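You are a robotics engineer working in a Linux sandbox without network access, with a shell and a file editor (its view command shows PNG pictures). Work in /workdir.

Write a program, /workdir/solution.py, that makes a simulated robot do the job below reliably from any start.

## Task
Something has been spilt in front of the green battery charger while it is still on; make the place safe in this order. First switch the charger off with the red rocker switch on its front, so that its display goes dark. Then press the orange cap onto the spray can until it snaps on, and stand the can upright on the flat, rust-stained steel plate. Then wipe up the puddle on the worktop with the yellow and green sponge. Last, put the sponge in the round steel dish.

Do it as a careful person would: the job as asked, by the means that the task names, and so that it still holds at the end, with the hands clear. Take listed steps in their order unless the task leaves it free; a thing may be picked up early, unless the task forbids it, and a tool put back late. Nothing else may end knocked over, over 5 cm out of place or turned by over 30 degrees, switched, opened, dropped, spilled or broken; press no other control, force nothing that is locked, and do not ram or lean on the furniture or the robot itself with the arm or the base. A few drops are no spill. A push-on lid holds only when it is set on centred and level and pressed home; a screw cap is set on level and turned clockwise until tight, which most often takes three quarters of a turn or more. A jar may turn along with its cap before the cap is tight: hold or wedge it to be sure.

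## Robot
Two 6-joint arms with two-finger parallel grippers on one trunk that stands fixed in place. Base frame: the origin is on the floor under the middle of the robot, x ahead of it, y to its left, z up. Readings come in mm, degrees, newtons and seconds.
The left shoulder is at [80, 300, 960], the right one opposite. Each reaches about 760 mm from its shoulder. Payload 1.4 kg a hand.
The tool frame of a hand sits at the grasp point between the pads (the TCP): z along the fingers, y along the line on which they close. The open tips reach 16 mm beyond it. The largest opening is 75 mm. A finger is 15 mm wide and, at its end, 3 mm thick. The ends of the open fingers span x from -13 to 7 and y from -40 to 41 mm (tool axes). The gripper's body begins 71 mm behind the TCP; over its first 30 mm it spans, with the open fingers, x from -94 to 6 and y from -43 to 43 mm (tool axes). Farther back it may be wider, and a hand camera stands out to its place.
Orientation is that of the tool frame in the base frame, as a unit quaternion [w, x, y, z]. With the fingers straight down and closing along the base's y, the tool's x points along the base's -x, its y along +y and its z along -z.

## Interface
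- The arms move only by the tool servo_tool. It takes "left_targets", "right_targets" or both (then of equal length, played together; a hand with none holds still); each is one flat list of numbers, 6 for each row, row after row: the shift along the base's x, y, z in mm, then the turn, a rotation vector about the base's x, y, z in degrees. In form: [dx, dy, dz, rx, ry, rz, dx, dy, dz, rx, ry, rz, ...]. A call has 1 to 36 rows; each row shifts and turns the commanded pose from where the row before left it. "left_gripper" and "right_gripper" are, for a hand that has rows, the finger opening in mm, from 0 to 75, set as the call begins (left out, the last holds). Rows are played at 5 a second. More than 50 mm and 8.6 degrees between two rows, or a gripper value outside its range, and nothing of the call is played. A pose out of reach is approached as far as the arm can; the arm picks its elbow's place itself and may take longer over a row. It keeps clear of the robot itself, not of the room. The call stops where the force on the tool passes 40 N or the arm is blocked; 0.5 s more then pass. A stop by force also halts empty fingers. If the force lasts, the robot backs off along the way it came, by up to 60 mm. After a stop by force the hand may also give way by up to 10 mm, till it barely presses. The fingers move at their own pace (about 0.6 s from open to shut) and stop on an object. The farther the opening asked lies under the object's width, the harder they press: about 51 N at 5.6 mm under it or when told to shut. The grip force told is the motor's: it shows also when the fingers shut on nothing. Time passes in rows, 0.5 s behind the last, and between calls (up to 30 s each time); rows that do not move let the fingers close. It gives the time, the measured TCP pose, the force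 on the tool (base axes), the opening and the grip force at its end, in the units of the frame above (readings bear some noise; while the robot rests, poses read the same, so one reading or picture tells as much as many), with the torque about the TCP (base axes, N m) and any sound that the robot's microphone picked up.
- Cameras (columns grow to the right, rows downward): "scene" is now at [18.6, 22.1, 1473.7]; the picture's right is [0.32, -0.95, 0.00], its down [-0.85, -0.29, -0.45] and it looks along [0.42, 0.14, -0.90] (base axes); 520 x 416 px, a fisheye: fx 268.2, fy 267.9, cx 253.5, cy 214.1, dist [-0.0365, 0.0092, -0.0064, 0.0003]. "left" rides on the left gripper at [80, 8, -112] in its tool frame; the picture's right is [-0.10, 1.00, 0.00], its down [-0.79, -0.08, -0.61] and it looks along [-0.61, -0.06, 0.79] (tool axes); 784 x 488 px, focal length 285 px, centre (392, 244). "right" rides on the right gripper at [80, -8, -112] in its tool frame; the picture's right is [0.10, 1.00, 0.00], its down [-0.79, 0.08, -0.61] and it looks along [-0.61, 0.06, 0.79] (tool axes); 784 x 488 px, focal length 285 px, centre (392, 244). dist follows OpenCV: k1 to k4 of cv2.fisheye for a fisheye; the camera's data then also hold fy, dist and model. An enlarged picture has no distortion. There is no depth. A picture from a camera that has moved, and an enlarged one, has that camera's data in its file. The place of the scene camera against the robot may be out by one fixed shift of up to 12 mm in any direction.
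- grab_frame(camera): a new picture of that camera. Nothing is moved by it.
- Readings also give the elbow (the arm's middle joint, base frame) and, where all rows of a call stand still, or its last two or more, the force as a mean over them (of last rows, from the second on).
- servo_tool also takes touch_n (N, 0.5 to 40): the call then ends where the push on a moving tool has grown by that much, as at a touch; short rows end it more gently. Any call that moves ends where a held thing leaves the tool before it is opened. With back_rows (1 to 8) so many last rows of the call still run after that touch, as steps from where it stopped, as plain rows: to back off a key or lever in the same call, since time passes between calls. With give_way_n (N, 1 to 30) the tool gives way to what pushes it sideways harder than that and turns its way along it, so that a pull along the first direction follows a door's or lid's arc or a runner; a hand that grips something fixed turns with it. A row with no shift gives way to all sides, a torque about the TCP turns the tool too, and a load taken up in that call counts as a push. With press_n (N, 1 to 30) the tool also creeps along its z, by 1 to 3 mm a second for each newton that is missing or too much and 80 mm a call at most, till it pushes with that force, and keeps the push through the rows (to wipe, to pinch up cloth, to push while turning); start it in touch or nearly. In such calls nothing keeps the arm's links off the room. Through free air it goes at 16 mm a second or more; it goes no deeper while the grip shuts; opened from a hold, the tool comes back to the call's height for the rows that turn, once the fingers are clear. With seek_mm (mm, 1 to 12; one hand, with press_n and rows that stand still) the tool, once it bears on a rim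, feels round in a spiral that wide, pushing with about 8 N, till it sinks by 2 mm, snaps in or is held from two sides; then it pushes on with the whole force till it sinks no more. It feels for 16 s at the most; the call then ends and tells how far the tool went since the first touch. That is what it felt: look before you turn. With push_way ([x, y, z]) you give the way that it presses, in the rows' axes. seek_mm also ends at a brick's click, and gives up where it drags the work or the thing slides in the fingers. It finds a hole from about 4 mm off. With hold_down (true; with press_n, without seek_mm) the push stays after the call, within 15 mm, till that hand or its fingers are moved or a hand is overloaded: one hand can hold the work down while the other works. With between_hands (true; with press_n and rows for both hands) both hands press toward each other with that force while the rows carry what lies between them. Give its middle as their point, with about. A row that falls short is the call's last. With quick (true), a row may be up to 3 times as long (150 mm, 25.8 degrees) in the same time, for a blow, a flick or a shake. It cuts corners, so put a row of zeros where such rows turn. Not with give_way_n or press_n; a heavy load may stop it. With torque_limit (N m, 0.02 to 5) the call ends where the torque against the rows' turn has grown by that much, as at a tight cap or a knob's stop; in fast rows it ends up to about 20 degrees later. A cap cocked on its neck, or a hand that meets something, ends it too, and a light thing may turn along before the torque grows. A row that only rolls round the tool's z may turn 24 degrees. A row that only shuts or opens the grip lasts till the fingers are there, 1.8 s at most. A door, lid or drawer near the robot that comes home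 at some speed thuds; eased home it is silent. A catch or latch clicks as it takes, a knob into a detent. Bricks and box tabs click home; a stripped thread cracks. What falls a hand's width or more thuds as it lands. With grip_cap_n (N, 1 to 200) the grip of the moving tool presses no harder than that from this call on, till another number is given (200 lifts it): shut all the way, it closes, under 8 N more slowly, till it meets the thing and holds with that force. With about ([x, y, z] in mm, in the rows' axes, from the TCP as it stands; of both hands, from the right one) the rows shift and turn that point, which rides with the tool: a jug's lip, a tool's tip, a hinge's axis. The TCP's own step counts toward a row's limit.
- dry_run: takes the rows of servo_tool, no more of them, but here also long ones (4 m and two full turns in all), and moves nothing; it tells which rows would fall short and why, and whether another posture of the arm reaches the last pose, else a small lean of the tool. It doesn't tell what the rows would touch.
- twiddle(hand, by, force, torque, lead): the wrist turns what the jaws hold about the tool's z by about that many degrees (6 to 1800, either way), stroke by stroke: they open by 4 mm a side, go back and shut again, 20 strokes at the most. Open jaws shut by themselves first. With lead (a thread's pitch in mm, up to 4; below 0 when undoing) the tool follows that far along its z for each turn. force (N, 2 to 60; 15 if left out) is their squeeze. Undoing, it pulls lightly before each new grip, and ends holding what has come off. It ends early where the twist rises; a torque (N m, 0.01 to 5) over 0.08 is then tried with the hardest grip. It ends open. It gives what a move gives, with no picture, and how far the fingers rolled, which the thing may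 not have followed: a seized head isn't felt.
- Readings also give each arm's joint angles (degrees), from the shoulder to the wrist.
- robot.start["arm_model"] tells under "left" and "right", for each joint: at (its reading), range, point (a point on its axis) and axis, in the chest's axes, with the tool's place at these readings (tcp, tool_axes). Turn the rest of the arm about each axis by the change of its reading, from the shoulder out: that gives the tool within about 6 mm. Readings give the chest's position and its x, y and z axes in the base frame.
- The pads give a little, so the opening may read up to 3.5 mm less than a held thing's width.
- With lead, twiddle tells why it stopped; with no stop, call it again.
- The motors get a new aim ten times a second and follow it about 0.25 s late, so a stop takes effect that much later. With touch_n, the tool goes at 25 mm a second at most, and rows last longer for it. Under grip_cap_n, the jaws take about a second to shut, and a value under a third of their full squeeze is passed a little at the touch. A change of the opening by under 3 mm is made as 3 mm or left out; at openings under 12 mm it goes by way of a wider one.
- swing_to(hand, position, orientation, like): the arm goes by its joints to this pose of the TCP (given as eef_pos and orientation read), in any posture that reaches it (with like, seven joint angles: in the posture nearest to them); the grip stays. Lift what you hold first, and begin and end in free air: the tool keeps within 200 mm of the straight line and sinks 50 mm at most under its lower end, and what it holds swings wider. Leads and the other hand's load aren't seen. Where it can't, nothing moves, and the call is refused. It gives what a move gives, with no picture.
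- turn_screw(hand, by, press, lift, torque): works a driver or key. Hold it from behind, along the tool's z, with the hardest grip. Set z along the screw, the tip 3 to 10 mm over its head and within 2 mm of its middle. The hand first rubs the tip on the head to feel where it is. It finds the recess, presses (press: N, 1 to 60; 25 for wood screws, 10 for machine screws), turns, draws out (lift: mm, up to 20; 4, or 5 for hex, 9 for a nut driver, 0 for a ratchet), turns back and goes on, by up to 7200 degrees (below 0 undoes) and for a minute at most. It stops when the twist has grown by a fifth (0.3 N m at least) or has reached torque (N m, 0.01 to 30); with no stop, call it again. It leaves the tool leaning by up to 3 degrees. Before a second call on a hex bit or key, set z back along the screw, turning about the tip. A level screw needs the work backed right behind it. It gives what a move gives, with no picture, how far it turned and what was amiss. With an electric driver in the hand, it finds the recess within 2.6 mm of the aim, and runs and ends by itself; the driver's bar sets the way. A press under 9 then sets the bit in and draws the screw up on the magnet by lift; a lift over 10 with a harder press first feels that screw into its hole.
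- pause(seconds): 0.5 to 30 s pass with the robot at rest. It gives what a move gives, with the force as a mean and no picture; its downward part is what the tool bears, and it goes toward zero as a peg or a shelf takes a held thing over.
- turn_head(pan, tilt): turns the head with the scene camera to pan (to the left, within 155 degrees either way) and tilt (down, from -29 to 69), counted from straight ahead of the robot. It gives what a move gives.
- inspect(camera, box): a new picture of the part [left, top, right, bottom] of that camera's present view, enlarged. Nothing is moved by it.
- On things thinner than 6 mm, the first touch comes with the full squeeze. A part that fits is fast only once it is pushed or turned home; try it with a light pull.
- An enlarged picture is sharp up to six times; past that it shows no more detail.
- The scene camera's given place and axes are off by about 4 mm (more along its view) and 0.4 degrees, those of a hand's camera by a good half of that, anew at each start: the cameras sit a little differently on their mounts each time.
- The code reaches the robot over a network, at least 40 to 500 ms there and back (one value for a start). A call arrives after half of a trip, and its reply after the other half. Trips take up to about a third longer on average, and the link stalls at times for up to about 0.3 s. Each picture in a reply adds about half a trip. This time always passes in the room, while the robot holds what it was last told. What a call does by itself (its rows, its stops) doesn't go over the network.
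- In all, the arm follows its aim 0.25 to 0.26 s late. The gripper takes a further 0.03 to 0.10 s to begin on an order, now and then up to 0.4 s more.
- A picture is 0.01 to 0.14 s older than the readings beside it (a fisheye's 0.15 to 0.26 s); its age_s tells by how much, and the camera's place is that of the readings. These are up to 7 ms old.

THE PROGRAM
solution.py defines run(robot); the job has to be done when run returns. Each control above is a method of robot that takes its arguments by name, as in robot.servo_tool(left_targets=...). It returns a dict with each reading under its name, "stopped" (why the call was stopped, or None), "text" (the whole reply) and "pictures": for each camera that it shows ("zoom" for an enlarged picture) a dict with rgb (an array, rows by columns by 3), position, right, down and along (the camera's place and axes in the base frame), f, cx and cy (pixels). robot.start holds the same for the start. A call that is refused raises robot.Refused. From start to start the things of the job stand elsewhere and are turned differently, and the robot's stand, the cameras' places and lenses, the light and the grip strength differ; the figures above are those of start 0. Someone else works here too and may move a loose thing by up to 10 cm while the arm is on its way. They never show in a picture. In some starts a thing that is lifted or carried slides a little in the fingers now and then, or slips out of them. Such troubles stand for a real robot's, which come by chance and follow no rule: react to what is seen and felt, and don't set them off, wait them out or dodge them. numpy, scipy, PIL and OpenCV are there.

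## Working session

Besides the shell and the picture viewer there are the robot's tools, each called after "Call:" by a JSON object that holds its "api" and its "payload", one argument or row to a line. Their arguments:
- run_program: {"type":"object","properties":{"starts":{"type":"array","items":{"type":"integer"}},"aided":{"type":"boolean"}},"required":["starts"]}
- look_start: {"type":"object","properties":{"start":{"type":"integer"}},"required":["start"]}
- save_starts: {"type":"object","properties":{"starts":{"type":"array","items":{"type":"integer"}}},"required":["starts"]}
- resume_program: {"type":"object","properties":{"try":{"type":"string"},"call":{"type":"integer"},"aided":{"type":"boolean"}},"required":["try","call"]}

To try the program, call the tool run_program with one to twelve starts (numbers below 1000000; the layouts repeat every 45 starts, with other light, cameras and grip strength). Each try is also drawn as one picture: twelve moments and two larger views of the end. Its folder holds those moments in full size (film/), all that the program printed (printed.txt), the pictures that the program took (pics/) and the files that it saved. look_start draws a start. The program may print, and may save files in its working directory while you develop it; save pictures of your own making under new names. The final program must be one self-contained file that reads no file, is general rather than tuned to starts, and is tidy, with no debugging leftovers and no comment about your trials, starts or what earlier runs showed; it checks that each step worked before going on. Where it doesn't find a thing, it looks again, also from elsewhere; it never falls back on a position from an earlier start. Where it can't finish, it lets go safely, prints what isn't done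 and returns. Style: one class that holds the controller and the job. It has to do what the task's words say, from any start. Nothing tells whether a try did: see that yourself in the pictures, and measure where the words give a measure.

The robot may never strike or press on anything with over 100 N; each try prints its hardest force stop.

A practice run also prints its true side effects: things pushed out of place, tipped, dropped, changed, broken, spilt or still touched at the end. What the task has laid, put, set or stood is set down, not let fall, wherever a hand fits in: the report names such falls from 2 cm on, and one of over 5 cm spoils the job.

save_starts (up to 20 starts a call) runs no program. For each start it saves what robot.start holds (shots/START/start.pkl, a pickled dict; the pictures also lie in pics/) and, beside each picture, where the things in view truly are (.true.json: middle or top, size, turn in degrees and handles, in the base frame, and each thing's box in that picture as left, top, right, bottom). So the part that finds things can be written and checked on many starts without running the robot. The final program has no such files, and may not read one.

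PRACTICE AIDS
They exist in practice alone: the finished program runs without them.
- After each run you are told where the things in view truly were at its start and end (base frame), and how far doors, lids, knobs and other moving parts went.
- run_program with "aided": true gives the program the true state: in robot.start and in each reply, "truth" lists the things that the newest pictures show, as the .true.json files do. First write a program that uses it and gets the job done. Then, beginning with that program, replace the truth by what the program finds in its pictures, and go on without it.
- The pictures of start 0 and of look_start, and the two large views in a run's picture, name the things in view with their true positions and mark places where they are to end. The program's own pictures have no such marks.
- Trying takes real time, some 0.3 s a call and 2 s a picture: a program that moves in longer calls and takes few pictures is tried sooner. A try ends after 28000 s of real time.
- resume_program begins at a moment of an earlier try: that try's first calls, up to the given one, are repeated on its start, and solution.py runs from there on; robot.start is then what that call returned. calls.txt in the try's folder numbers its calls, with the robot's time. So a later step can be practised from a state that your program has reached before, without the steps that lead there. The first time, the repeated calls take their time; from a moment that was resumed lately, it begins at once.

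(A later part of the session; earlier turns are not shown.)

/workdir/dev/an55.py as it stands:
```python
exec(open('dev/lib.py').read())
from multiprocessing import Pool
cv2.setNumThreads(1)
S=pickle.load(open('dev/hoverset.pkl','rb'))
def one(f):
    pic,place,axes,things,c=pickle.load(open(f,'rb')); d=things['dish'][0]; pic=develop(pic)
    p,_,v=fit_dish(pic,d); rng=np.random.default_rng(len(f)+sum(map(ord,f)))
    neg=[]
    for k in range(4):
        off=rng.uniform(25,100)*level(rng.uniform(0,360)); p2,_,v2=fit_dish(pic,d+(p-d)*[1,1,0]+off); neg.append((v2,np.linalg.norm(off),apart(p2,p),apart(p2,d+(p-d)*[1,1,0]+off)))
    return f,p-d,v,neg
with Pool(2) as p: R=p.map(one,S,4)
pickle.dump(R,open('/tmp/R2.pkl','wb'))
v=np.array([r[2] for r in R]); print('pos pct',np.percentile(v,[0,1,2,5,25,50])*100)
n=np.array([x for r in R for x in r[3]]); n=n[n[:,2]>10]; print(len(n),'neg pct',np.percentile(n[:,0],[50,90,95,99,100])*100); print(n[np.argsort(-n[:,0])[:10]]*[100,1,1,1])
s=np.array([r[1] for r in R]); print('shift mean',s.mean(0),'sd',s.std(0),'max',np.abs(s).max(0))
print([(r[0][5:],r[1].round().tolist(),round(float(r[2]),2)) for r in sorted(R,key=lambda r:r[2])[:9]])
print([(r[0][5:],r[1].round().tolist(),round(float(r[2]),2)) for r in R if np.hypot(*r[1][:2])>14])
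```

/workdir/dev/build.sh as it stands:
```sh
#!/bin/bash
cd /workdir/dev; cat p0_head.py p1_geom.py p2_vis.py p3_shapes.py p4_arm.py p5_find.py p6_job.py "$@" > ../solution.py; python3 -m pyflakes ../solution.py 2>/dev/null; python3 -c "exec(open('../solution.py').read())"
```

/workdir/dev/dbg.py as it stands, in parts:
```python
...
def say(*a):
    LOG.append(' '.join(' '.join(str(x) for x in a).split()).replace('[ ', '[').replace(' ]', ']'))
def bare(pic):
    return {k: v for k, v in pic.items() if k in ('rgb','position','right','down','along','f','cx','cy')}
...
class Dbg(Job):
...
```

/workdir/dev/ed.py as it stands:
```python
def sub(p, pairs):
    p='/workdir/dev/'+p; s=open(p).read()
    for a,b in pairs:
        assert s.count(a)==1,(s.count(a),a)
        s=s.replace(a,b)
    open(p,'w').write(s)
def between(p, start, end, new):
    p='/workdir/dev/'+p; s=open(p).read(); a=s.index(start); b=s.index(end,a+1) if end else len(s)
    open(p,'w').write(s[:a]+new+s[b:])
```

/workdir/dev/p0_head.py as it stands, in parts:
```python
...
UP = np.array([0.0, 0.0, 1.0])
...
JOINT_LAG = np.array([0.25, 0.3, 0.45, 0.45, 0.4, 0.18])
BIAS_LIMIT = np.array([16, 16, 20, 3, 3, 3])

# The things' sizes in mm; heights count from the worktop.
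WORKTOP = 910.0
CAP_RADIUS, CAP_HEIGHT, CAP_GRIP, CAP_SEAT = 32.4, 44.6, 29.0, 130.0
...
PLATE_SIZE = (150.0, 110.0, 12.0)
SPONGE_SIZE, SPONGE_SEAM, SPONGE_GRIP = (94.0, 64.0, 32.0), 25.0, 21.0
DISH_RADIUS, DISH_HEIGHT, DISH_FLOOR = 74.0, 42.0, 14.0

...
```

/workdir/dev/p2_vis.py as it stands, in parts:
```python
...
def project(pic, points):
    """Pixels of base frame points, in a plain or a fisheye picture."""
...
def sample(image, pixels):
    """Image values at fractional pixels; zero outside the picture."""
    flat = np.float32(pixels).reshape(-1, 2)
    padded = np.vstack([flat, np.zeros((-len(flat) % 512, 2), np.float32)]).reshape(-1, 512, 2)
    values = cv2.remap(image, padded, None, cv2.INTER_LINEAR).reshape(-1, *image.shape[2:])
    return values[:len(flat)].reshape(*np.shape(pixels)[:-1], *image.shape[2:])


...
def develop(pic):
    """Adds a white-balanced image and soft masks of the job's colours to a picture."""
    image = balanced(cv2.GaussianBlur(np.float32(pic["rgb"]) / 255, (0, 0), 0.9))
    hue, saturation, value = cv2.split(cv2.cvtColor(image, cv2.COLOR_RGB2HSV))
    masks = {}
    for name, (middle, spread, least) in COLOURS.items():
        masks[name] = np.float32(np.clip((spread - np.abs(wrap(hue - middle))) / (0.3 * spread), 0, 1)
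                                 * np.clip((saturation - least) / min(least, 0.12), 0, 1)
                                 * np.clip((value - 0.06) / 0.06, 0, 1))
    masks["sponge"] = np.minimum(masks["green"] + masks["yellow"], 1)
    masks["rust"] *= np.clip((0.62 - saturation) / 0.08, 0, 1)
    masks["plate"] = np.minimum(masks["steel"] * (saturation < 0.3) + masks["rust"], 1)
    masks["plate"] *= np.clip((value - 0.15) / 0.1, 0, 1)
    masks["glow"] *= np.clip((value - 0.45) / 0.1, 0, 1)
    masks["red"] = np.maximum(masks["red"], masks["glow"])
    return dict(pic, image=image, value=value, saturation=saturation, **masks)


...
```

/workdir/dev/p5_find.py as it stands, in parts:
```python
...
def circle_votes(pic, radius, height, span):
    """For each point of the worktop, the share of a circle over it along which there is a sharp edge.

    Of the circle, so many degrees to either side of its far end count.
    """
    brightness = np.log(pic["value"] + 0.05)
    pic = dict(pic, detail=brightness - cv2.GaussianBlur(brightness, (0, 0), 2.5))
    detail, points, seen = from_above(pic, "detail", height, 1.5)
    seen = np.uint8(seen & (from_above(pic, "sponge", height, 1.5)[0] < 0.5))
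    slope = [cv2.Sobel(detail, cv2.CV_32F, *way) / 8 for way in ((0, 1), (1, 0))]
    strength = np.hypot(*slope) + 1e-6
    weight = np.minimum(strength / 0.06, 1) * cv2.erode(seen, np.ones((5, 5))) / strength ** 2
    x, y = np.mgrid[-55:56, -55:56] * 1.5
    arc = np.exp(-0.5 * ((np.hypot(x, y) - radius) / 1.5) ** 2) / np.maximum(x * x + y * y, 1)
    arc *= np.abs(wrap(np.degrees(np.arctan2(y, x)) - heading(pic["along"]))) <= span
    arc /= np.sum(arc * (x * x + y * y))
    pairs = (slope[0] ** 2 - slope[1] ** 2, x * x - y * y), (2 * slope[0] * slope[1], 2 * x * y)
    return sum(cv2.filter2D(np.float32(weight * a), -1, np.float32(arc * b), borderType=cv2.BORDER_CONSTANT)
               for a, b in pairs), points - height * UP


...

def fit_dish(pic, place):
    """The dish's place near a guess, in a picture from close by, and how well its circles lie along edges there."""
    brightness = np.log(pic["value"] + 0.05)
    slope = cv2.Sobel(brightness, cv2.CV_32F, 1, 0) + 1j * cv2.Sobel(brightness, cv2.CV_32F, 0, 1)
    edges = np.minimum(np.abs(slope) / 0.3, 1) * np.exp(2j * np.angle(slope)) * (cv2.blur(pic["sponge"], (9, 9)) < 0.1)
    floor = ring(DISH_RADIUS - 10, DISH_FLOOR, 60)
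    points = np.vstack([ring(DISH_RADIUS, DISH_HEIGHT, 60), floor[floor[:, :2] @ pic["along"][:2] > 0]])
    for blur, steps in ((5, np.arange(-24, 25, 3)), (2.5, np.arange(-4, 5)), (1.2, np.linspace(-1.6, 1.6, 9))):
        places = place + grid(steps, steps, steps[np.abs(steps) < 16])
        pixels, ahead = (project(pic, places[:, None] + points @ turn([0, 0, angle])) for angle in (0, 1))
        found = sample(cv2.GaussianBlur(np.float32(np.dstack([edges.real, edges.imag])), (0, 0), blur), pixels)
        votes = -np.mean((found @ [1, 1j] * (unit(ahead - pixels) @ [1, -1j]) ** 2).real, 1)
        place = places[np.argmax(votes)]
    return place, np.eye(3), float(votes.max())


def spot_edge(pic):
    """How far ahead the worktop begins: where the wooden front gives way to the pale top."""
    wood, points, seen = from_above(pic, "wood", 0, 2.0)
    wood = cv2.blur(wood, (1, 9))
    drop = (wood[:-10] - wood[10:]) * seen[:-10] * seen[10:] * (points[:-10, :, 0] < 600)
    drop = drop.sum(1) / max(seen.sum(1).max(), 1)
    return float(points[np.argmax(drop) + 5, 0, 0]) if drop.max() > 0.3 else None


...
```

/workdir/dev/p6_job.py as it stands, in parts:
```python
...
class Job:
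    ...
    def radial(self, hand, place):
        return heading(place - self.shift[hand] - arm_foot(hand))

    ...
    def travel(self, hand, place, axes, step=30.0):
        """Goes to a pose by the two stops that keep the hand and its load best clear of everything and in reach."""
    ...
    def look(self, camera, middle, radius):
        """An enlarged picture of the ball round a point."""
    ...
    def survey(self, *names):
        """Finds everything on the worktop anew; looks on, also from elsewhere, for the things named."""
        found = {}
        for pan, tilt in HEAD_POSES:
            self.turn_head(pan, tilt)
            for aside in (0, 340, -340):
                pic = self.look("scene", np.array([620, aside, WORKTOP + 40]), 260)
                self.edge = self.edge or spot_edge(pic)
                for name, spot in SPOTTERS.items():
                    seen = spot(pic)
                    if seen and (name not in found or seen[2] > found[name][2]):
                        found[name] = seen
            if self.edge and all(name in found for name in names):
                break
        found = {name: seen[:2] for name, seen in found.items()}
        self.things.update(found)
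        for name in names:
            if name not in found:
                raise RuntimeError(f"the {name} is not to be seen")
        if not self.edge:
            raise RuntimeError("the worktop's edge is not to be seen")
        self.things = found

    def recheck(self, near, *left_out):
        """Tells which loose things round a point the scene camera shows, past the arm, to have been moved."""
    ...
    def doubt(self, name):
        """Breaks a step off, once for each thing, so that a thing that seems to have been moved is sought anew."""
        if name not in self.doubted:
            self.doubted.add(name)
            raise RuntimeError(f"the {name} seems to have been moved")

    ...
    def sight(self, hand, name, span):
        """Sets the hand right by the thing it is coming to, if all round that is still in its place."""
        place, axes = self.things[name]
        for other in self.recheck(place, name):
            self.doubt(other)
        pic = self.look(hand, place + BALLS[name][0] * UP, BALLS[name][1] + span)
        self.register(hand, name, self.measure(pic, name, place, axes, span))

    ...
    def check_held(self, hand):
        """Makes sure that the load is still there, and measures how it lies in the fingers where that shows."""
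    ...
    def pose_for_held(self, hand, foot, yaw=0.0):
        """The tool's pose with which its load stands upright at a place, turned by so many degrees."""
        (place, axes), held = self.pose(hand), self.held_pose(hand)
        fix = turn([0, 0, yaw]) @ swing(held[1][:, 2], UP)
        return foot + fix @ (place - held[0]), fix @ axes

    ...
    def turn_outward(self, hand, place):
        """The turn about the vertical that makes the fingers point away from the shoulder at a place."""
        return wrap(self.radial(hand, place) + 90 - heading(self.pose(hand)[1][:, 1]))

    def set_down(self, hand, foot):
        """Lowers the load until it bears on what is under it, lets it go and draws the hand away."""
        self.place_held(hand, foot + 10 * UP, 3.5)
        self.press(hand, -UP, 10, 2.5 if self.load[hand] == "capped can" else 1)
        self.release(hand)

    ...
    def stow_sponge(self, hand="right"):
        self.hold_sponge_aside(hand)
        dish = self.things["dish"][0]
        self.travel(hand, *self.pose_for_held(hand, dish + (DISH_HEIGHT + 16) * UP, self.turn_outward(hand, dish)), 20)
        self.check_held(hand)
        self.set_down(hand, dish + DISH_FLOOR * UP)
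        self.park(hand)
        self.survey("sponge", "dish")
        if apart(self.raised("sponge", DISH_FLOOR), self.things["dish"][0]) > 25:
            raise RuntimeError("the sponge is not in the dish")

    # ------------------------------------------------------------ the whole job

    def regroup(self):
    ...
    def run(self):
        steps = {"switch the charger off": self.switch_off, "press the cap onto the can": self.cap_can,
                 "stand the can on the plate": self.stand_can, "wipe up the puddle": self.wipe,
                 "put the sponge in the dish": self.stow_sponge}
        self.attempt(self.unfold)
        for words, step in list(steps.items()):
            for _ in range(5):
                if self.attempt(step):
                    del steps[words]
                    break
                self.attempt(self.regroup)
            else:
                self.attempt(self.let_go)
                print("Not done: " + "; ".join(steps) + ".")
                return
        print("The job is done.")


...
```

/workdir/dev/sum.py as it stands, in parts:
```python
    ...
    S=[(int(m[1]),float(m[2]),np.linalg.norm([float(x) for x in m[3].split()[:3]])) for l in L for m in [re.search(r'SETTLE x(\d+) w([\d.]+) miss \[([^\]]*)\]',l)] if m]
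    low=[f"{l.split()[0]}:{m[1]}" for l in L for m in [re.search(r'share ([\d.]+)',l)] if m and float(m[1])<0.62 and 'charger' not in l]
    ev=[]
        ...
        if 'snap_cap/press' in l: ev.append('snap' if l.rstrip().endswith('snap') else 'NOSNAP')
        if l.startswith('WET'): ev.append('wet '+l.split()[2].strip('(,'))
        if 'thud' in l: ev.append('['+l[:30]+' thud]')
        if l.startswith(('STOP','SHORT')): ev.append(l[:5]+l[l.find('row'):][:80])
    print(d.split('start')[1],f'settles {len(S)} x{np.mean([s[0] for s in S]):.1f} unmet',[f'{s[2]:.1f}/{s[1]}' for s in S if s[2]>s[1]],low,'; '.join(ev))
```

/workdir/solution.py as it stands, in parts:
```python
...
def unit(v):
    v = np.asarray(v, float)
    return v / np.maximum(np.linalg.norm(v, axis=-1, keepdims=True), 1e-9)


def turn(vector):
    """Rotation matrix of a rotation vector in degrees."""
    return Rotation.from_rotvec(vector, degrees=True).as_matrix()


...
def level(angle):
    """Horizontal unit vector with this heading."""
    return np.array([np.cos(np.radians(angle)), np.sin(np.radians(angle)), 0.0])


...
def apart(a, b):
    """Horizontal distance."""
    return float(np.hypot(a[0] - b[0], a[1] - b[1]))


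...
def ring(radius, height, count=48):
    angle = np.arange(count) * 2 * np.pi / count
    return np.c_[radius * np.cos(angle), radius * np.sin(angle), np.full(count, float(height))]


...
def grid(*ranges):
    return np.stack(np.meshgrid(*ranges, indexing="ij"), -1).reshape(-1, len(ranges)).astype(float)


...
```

```bash
cd /workdir && ls runs/050_start159/film | tail -4; awk '/STEP wipe/{f=1} f' runs/050_start159/log.txt | cut -c1-220; python3 - <<'E'
import cv2,numpy as np
ims=[cv2.imread(f'runs/{r}/film.png')[600:1000,0:640] for r in ('050_start159','035_start36','035_start35','033_start36')]
cv2.imwrite('m1.png',cv2.resize(np.vstack([np.hstack(ims[:2]),np.hstack(ims[2:])]),None,fx=1.3,fy=1.3))
E
```

```text
08_177s.png
09_212s.png
10_253s.png
11_288s.png
STEP wipe
SURVEY sc51 460.0 charger [742.7 236.2] 0; capped can [560.7 371.5] -0; plate [568.3 368.] 0; sponge [517.7 -229.9] 71; dish [660. -280.] 0;
WET sc52 [1352] [581.8 -78.1]
SURVEY sc55 460.0 charger [742.7 236.2] 0; capped can [560.7 371.5] -0; plate [568.4 368.2] 0; sponge [517.7 -229.9] 71; dish [660. -280.] 0;
t181 grasp_sponge/grip n5 [0. 0. 0.] > [239.5 -522.2 1113.] op75 g0
t186 grasp_sponge/travel n18 [266.7 268.4 -111.5] > [506.4 -256.4 1003.] op75 g0 SETTLE x1 w9 miss [ 2.2 0.5 -1.4 0.4 -0.1 -0.1] bias [0. 0. 0.]
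RECHECK sc56 sight/recheck dish: unseen;
fit57_sponge grasp_sponge/sight d [-5. -1.5 -2.4] rot [0.1 2.8 -1.6] share 0.92 shift [0.4 1.8 2. ] skew [-0.2 -2.8 0. ]
t189 take_sponge/grasp_sponge n6 [8.2 23. -48.6] > [516.3 -229.8 961.7] op75 g0 SETTLE x1 w4 miss [ 1.5 -0.1 -1.7 0.  0.3 -0.2] bias [0. 0. 0.]
RECHECK sc58 sight/recheck dish: unseen;
fit59_sponge grasp_sponge/sight d [-0.2 -0.1 -0.3] rot [-0.3 -0.2 -0.4] share 0.85 shift [0.7 1.6 2.4] skew [ 0.2 -2.6 -0. ]
t192 take_sponge/grasp_sponge n4 [-0.3 0.2 1.5] > [515.5 -230.1 956.] op75 g0
t194 take_sponge/grasp_sponge n5 [2.1 0.2 6.1] > [519. -230.7 962.6] op75 g0
t195 take_sponge/grasp_sponge n4 [-1.1 1.6 -1.7] > [517.1 -229.3 959.6] op75 g0 SETTLE x3 w1.8 miss [ 0.6 -0.6 0.5 0.1 0.2 -0.3] bias [0.9 0.9 1.4]
RECHECK sc60 sight/recheck dish: unseen;
fit61_sponge grasp_sponge/sight d [0.1 -0.3 -0.1] rot [0. -0.1 -0.1] share 0.83 shift [0.6 1.9 2.5] skew [ 0.1 -2.5 -0. ]
t198 take_sponge/grasp_sponge n5 [-0.5 -0.9 -32.3] > [516.7 -229.1 936.3] op75 g0
t199 take_sponge/grasp_sponge n2 [-0. -0.3 -3.9] > [517.6 -229.3 930.9] op75 g0
t201 take_up/grip n5 [0. 0. 0.] > [518.5 -228. 932.5] op34 g11
t203 take_sponge/grasp_sponge n3 [1.7 1.9 34.6] > [517.4 -228.2 952.7] op34 g9
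t204 hold_sponge_aside/take_sponge n3 [-1.5 -0.2 30.2] > [515.8 -227.5 981.1] op34 g9
t207 hold_sponge_aside/travel n9 [26.2 -79.1 55.8] > [540.6 -303.2 1034.5] op34 g9 SETTLE x1 w9 miss [ 1.2 -1.  4.6 0.1 -0.6 -0.3] bias [0.9 0.9 1.4]
t210 hold_sponge_aside/travel n11 [60.7 -106.7 -21.3] > [600.2 -410. 1024.2] op34 g9 SETTLE x1 w9 miss [ 1.8 -0.5 -1.7 0.1 0. -0.4] bias [0.9 0.9 1.4]
SURVEY sc65 460.0 charger [742.7 236.2] 0; capped can [560.7 371.5] -0; plate [568.3 367.9] 1; dish [643.5 -271.] 0;
t218 scrub/travel n14 [-9.7 256.4 -12.] > [593.6 -159.1 1014.4] op34 g10 SETTLE x1 w9 miss [ 0.9 -0.3 -2.2 0.3 0.2 -0.1] bias [0.9 0.9 1.4]
t219 scrub/travel n3 [3.4 2.7 -29.8] > [597.8 -155.9 990.6] op34 g10 SETTLE x1 w9 miss [ 0.  0.6 -4.1 0.1 0.3 -0.4] bias [0.9 0.9 1.4]
t221 wipe/scrub n5 [-0.5 -0.1 -34.] > [596.9 -155. 955.6] op34 g10 SETTLE x1 w6 miss [ 0.9 -0.3 -3.1 0.2 0.1 -0.4] bias [0.9 0.9 1.4]
t245 wipe/scrub n105 [29.4 9.8 21.7] > [624.8 -142.3 957.5] op34 g10
t247 hold_sponge_aside/travel n5 [-44.1 0.1 39.9] > [585.2 -144. 1006.] op34 g9 SETTLE x1 w9 miss [ 0.7 -0.5 3.1 0.4 -0.9 -0.2] bias [0.9 0.9 1.4]
t251 hold_sponge_aside/travel n14 [3. -259.4 12.5] > [584.2 -400.9 1024.6] op34 g9 SETTLE x1 w9 miss [ 1.3 -0.6 -2.1 -0. -0.3 0.1] bias [0.9 0.9 1.4]
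SURVEY sc71 460.0 charger [742.6 236.1] 0; capped can [560.6 371.4] -0; plate [568.4 368.2] 0; dish [643.5 -271.] 0;
WET sc72 None
STEP stow_sponge
t257 hold_sponge_aside/travel n2 [0.2 0.5 -4.] > [585.6 -401.1 1024.6] op34 g9 SETTLE x1 w9 miss [-0.1 -0.4 -2.1 0.1 0.  0.2] bias [0.9 0.9 1.4]
SURVEY sc76 460.0 charger [742.6 236.1] 0; capped can [560.6 371.4] -0; plate [568.4 368.1] 0; dish [643.5 -271.] 0;
t264 stow_sponge/travel n9 [60.7 131.9 -11.1] > [644.5 -272.8 1011.3] op34 g9 SETTLE x1 w9 miss [ 1.7 -1.3 -3.5 -0.2 -0.1 -0.1] bias [0.9 0.9 1.4]
t266 stow_sponge/travel n3 [-0.7 1.7 -17.5] > [644.7 -270.5 992.1] op34 g10 SETTLE x1 w9 miss [ 0.9 -0.5 -1.6 -0.3 -0.3 -0.2] bias [0.9 0.9 1.4]
t268 stow_sponge/set_down n5 [-0.3 -0.1 -37.1] > [646.5 -270.1 962.8] op34 g9
t269 stow_sponge/set_down n4 [-0.9 -1.2 -6.4] > [646.9 -271. 958.] op34 g9 SETTLE x2 w3.5 miss [-1.3 0. -1.5 0.2 0.2 0.1] bias [ 0.  0.2 -4.3]
t275 set_down/press n26 [1.2 -0. -8.5] > [650.5 -270.8 948.9] op34 g10
t277 release/grip n5 [0. 0. 0.] > [647.7 -270.9 945.5] op75 g0
t279 set_down/release n4 [1.2 0.1 45.4] > [646.6 -271.1 972.6] op75 g0
t280 park/travel n3 [-14.2 -12.2 43.1] > [634. -281.2 1023.6] op75 g0 SETTLE x1 w9 miss [-0.2 -0.2 5.  0.1 -0.4 -0.2] bias [ 0.  0.2 -4.3]
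t285 park/travel n17 [-394.7 -236.3 83.2] > [238.5 -519.4 1107.] op75 g0 SETTLE x1 w9 miss [ 1.5 -0.6 3.  0.1 -0.5 0.1] bias [ 0.  0.2 -4.3]
SURVEY sc80 460.0 charger [742.6 236.1] 0; capped can [560.7 371.5] -0; plate [568.4 368.] 0; sponge [667. -281.7] -180; dish [642. -271.] 0;
```

View /workdir/m1.png

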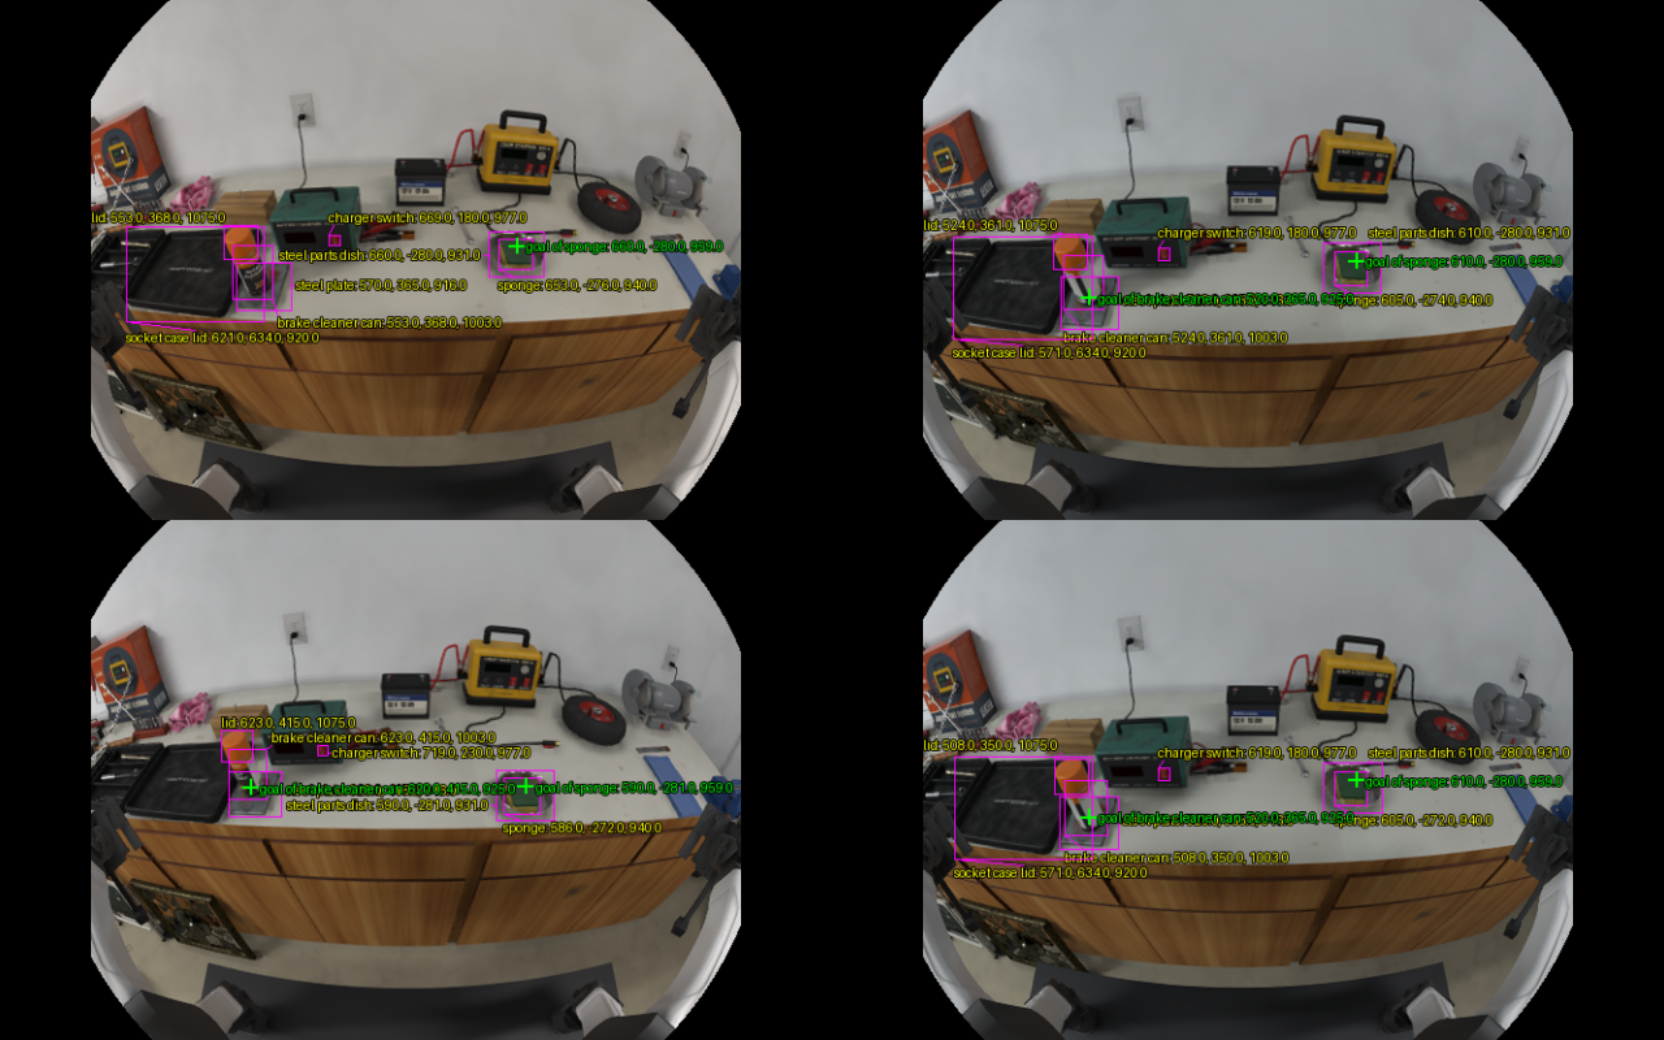

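```bash
cd /workdir && python3 - <<'E'
exec(open('dev/ed.py').read())
between('p5_find.py','def fit_dish(pic, place):','def spot_edge(pic):','''def fit_dish(pic, place):
    """The dish's place near a guess, in a picture from close by, and how well its circles lie along edges there."""
    slope = cv2.Sobel(pic["detail"], cv2.CV_32F, 1, 0) + 1j * cv2.Sobel(pic["detail"], cv2.CV_32F, 0, 1)
    edges = np.minimum(np.abs(slope) / 0.15, 1) * np.exp(2j * np.angle(slope)) * (cv2.blur(pic["sponge"], (9, 9)) < 0.1)
    edges, floor = np.float32(np.dstack([edges.real, edges.imag])), ring(DISH_RADIUS - 10, DISH_FLOOR, 60)
    points = np.vstack([ring(DISH_RADIUS, DISH_HEIGHT, 60), floor[floor[:, :2] @ pic["along"][:2] > 0]])
    for blur, steps in ((4, np.arange(-24, 25, 2)), (2.5, np.arange(-3, 4)), (1.2, np.linspace(-1.6, 1.6, 9))):
        places = place + grid(steps, steps, steps[np.abs(steps) < 16])
        pixels, ahead = (project(pic, places[:, None] + points @ turn([0, 0, angle])) for angle in (0, 1))
        found = sample(cv2.GaussianBlur(edges, (0, 0), blur), pixels) @ [1, 1j]
        votes = -np.mean(found * (unit(ahead - pixels) @ [1, -1j]) ** 2, 1).real
        place = places[np.argmax(votes)]
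    return place, float(votes.max())


''')
sub('p5_find.py',[('''    brightness = np.log(pic["value"] + 0.05)
    pic = dict(pic, detail=brightness - cv2.GaussianBlur(brightness, (0, 0), 2.5))
''','')])
sub('p2_vis.py',[('''    """Adds a white-balanced image and soft masks of the job's colours to a picture."""''','''    """Adds to a picture a white-balanced image, its fine detail and soft masks of the job's colours."""'''),
('''    return dict(pic, image=image, value=value, saturation=saturation, **masks)''','''    brightness = np.log(value + 0.05)
    detail = brightness - cv2.GaussianBlur(brightness, (0, 0), 2.5)
    return dict(pic, image=image, value=value, saturation=saturation, detail=detail, **masks)''')])
sub('p6_job.py',[('''            for aside in (0, 340, -340):
''','''            for aside in (aside for aside in (0, 340, -340) if aside * pan >= 0):
'''),
('''        for other in self.recheck(place, name):''','''        for other in self.recheck(place, name, "plate"):'''),
('''        """Breaks a step off, once for each thing, so''','''        """Breaks a step off, once for each thing, so'''),
('''        dish = self.things["dish"][0]
        self.travel(hand, *self.pose_for_held(hand, dish + (DISH_HEIGHT + 16) * UP, self.turn_outward(hand, dish)), 20)
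        self.check_held(hand)
        self.set_down(hand, dish + DISH_FLOOR * UP)
''','''        dish = self.things["dish"][0]
        above = dish + (DISH_HEIGHT + 16) * UP
        self.travel(hand, *self.pose_for_held(hand, above, self.turn_outward(hand, dish)), 20)
        self.check_held(hand)
        seen, vote = fit_dish(self.look(hand, above, 130), dish)
        if vote > 0.34 and apart(seen, dish) < 24:
            dish = np.r_[seen[:2], WORKTOP]
        else:
            self.doubt("dish")
        self.set_down(hand, dish + DISH_FLOOR * UP - SPONGE_CREEP * level(self.radial(hand, dish)))
'''),
('''        for words, step in list(steps.items()):
''','''        for words, step in list(steps.items()):
            self.doubted.clear()
''')])
sub('p0_head.py',[('''SPONGE_SIZE, SPONGE_SEAM, SPONGE_GRIP = (94.0, 64.0, 32.0), 25.0, 21.0
''','''SPONGE_SIZE, SPONGE_SEAM, SPONGE_GRIP = (94.0, 64.0, 32.0), 25.0, 21.0
'''),
('''BIAS_LIMIT = np.array([16, 16, 20, 3, 3, 3])
''','''BIAS_LIMIT = np.array([16, 16, 20, 3, 3, 3])
# By so many mm the leaning hand pushes the sponge outward as it sets it down.
SPONGE_CREEP = 6.0
''')])
E
cat >> dev/dbg.py <<'E'
_fit_dish = fit_dish
def fit_dish(pic, place):
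    out = _fit_dish(pic, place); say('DISH', out[0] - place, f'{out[1]:.2f}'); Dbg.count += 1
    pickle.dump((bare(pic), place), open(f'dish{Dbg.count}.pkl', 'wb'))
    return out
E
sed -i "s/        if l.startswith('WET')/        if l.startswith('DISH'): ev.append(l)\n        if l.startswith('WET')/; s/        if l.startswith(('STOP','SHORT')): ev/        if l.startswith(('STOP','SHORT')) and 'left the tool' not in l: ev/; s/float(m\[1\])<0.62/float(m[1])<(0.46 if 'capped' in l else 0.62)/" dev/sum.py
sed -i 's/p,_,v=fit_dish/p,v=fit_dish/; s/p2,_,v2=fit_dish/p2,v2=fit_dish/' dev/an55.py; python3 dev/an55.py | cut -c1-600; dev/build.sh dbg.py; awk 'length>120' dev/p[0-6]_*.py | grep -v '^$' | head; grep -c . solution.py; sed -n '/def circle_votes/,/^def spot_dish/p' solution.py
```

```text
pos pct [18.6 25.8 33.9 35.1 45.3 49. ]
399 neg pct [22.  32.1 34.9 41.1 49.1]
[[ 49.1  33.   10.2  31.6]
 [ 44.1  50.4  16.7  34.2]
 [ 42.7  45.5  16.9  28.6]
 [ 41.8  45.5  19.8  25.9]
 [ 41.1  85.1 122.7  40.4]
 [ 40.8  44.   11.8  34.1]
 [ 40.8  59.4  19.8  40.2]
 [ 40.2  99.7 138.9  39.9]
 [ 40.1  41.4  13.3  28.7]
 [ 40.   51.2  18.1  34.8]]
shift mean [ 2.3  0.8 -2.6] sd [6.1 5.1 4.2] max [28.6 20.2 17.8]
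[('032_start31/held52.pkl', [16.0, -15.0, 15.0], 0.19), ('051_start168/held85.pkl', [-29.0, -20.0, -18.0], 0.24), ('032_start33/held58.pkl', [1.0, -10.0, -12.0], 0.34), ('034_start102/held56.pkl', [2.0, 3.0, -5.0], 0.34), ('044_start58/held76.pkl', [8.0, 2.0, -6.0], 0.34), ('032_start51/held59.pkl', [6.0, -1.0, 1.0], 0.35), ('044_start57/held76.pkl', [1.0, 10.0, -5.0], 0.35), ('050_start158/held86.pkl', [-5.0, 2.0, 0.0], 0.35), ('051_start173/held76.pkl', [-4.0, -8.0, 2.0], 0.36)]
[('032_start31/held52.pkl', [16.0, -15.0, 15.0], 0.19), ('033_start35/held69.pkl', [16.0, -11.0, -2.0], 0.47), ('033_start36/held57.pkl', [21.0, -3.0, -6.0], 0.5), ('034_start110/held65.pkl', [17.0, 1.0, 1.0], 0.38), ('035_start35/held77.pkl', [21.0, -7.0, -6.0], 0.58), ('035_start36/held66.pkl', [21.0, -3.0, -5.0], 0.47), ('038_start129/held76.pkl', [-11.0, -10.0, -6.0], 0.41), ('038_start132/held76.pkl', [-14.0, -6.0, -8.0], 0.37), ('050_start159/held77.pkl', [19.0, -7.0, -1.0], 0.4), ('051_start168/held85.pkl', [-29.0, -20.0, -18.0], 0.24)]
                                 * np.clip((saturation - least) / min(least, 0.12), 0, 1) * np.clip((value - 0.06) / 0.06, 0, 1))
    masks["plate"] = np.minimum(masks["steel"] * (saturation < 0.3) + masks["rust"], 1) * np.clip((value - 0.15) / 0.1, 0, 1)
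            gain = 0.12 * np.minimum(np.abs(sample(layer, pixels - step / 2) - sample(layer, pixels + step / 2)) / 0.15, 1)
    patches = [at_height(pic, blob, WORKTOP + height) - height * UP for blob in blobs(pic[colour], pixels_for(pic, area))]
    found, axes, share = fit(pic, outline, place, turn([0, 0, yaw]), grid(steps, steps, [0]), (20, 20, 3, 0.01, 0.01, turns))
    fits = [fit_standing(pic, outline, patch.mean(0)) for patch in standing(pic, "orange", 1200, height + CAP_HEIGHT / 2)]
    return best_of([found for found in fits if coverage(pic, "orange", found[0] + height * UP + 0.9 * CAP_SHAPE) > 0.8], 0.6)
        fits.append(fit_standing(pic, sponge_outline, np.array([*middle, WORKTOP]), angle + 90 * (size[1] > size[0]), turns=15))
    votes = sum(cv2.filter2D(np.float32(weight * a), -1, np.float32(rim * b), borderType=cv2.BORDER_CONSTANT) for a, b in (
    wet = np.float32(free & (tint - np.median(tint[free]) > 0.07) & (green - red - np.median((green - red)[free]) > 0.04))
1341
def circle_votes(pic, radius, height, span):
    """For each point of the worktop, the share of a circle over it along which there is a sharp edge.

    Of the circle, so many degrees to either side of its far end count.
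    """
    detail, points, seen = from_above(pic, "detail", height, 1.5)
    seen = np.uint8(seen & (from_above(pic, "sponge", height, 1.5)[0] < 0.5))
    slope = [cv2.Sobel(detail, cv2.CV_32F, *way) / 8 for way in ((0, 1), (1, 0))]
    strength = np.hypot(*slope) + 1e-6
    weight = np.minimum(strength / 0.06, 1) * cv2.erode(seen, np.ones((5, 5))) / strength ** 2
    x, y = np.mgrid[-55:56, -55:56] * 1.5
    arc = np.exp(-0.5 * ((np.hypot(x, y) - radius) / 1.5) ** 2) / np.maximum(x * x + y * y, 1)
    arc *= np.abs(wrap(np.degrees(np.arctan2(y, x)) - heading(pic["along"]))) <= span
    arc /= np.sum(arc * (x * x + y * y))
    pairs = (slope[0] ** 2 - slope[1] ** 2, x * x - y * y), (2 * slope[0] * slope[1], 2 * x * y)
    return sum(cv2.filter2D(np.float32(weight * a), -1, np.float32(arc * b), borderType=cv2.BORDER_CONSTANT)
               for a, b in pairs), points - height * UP


def spot_dish(pic):
```

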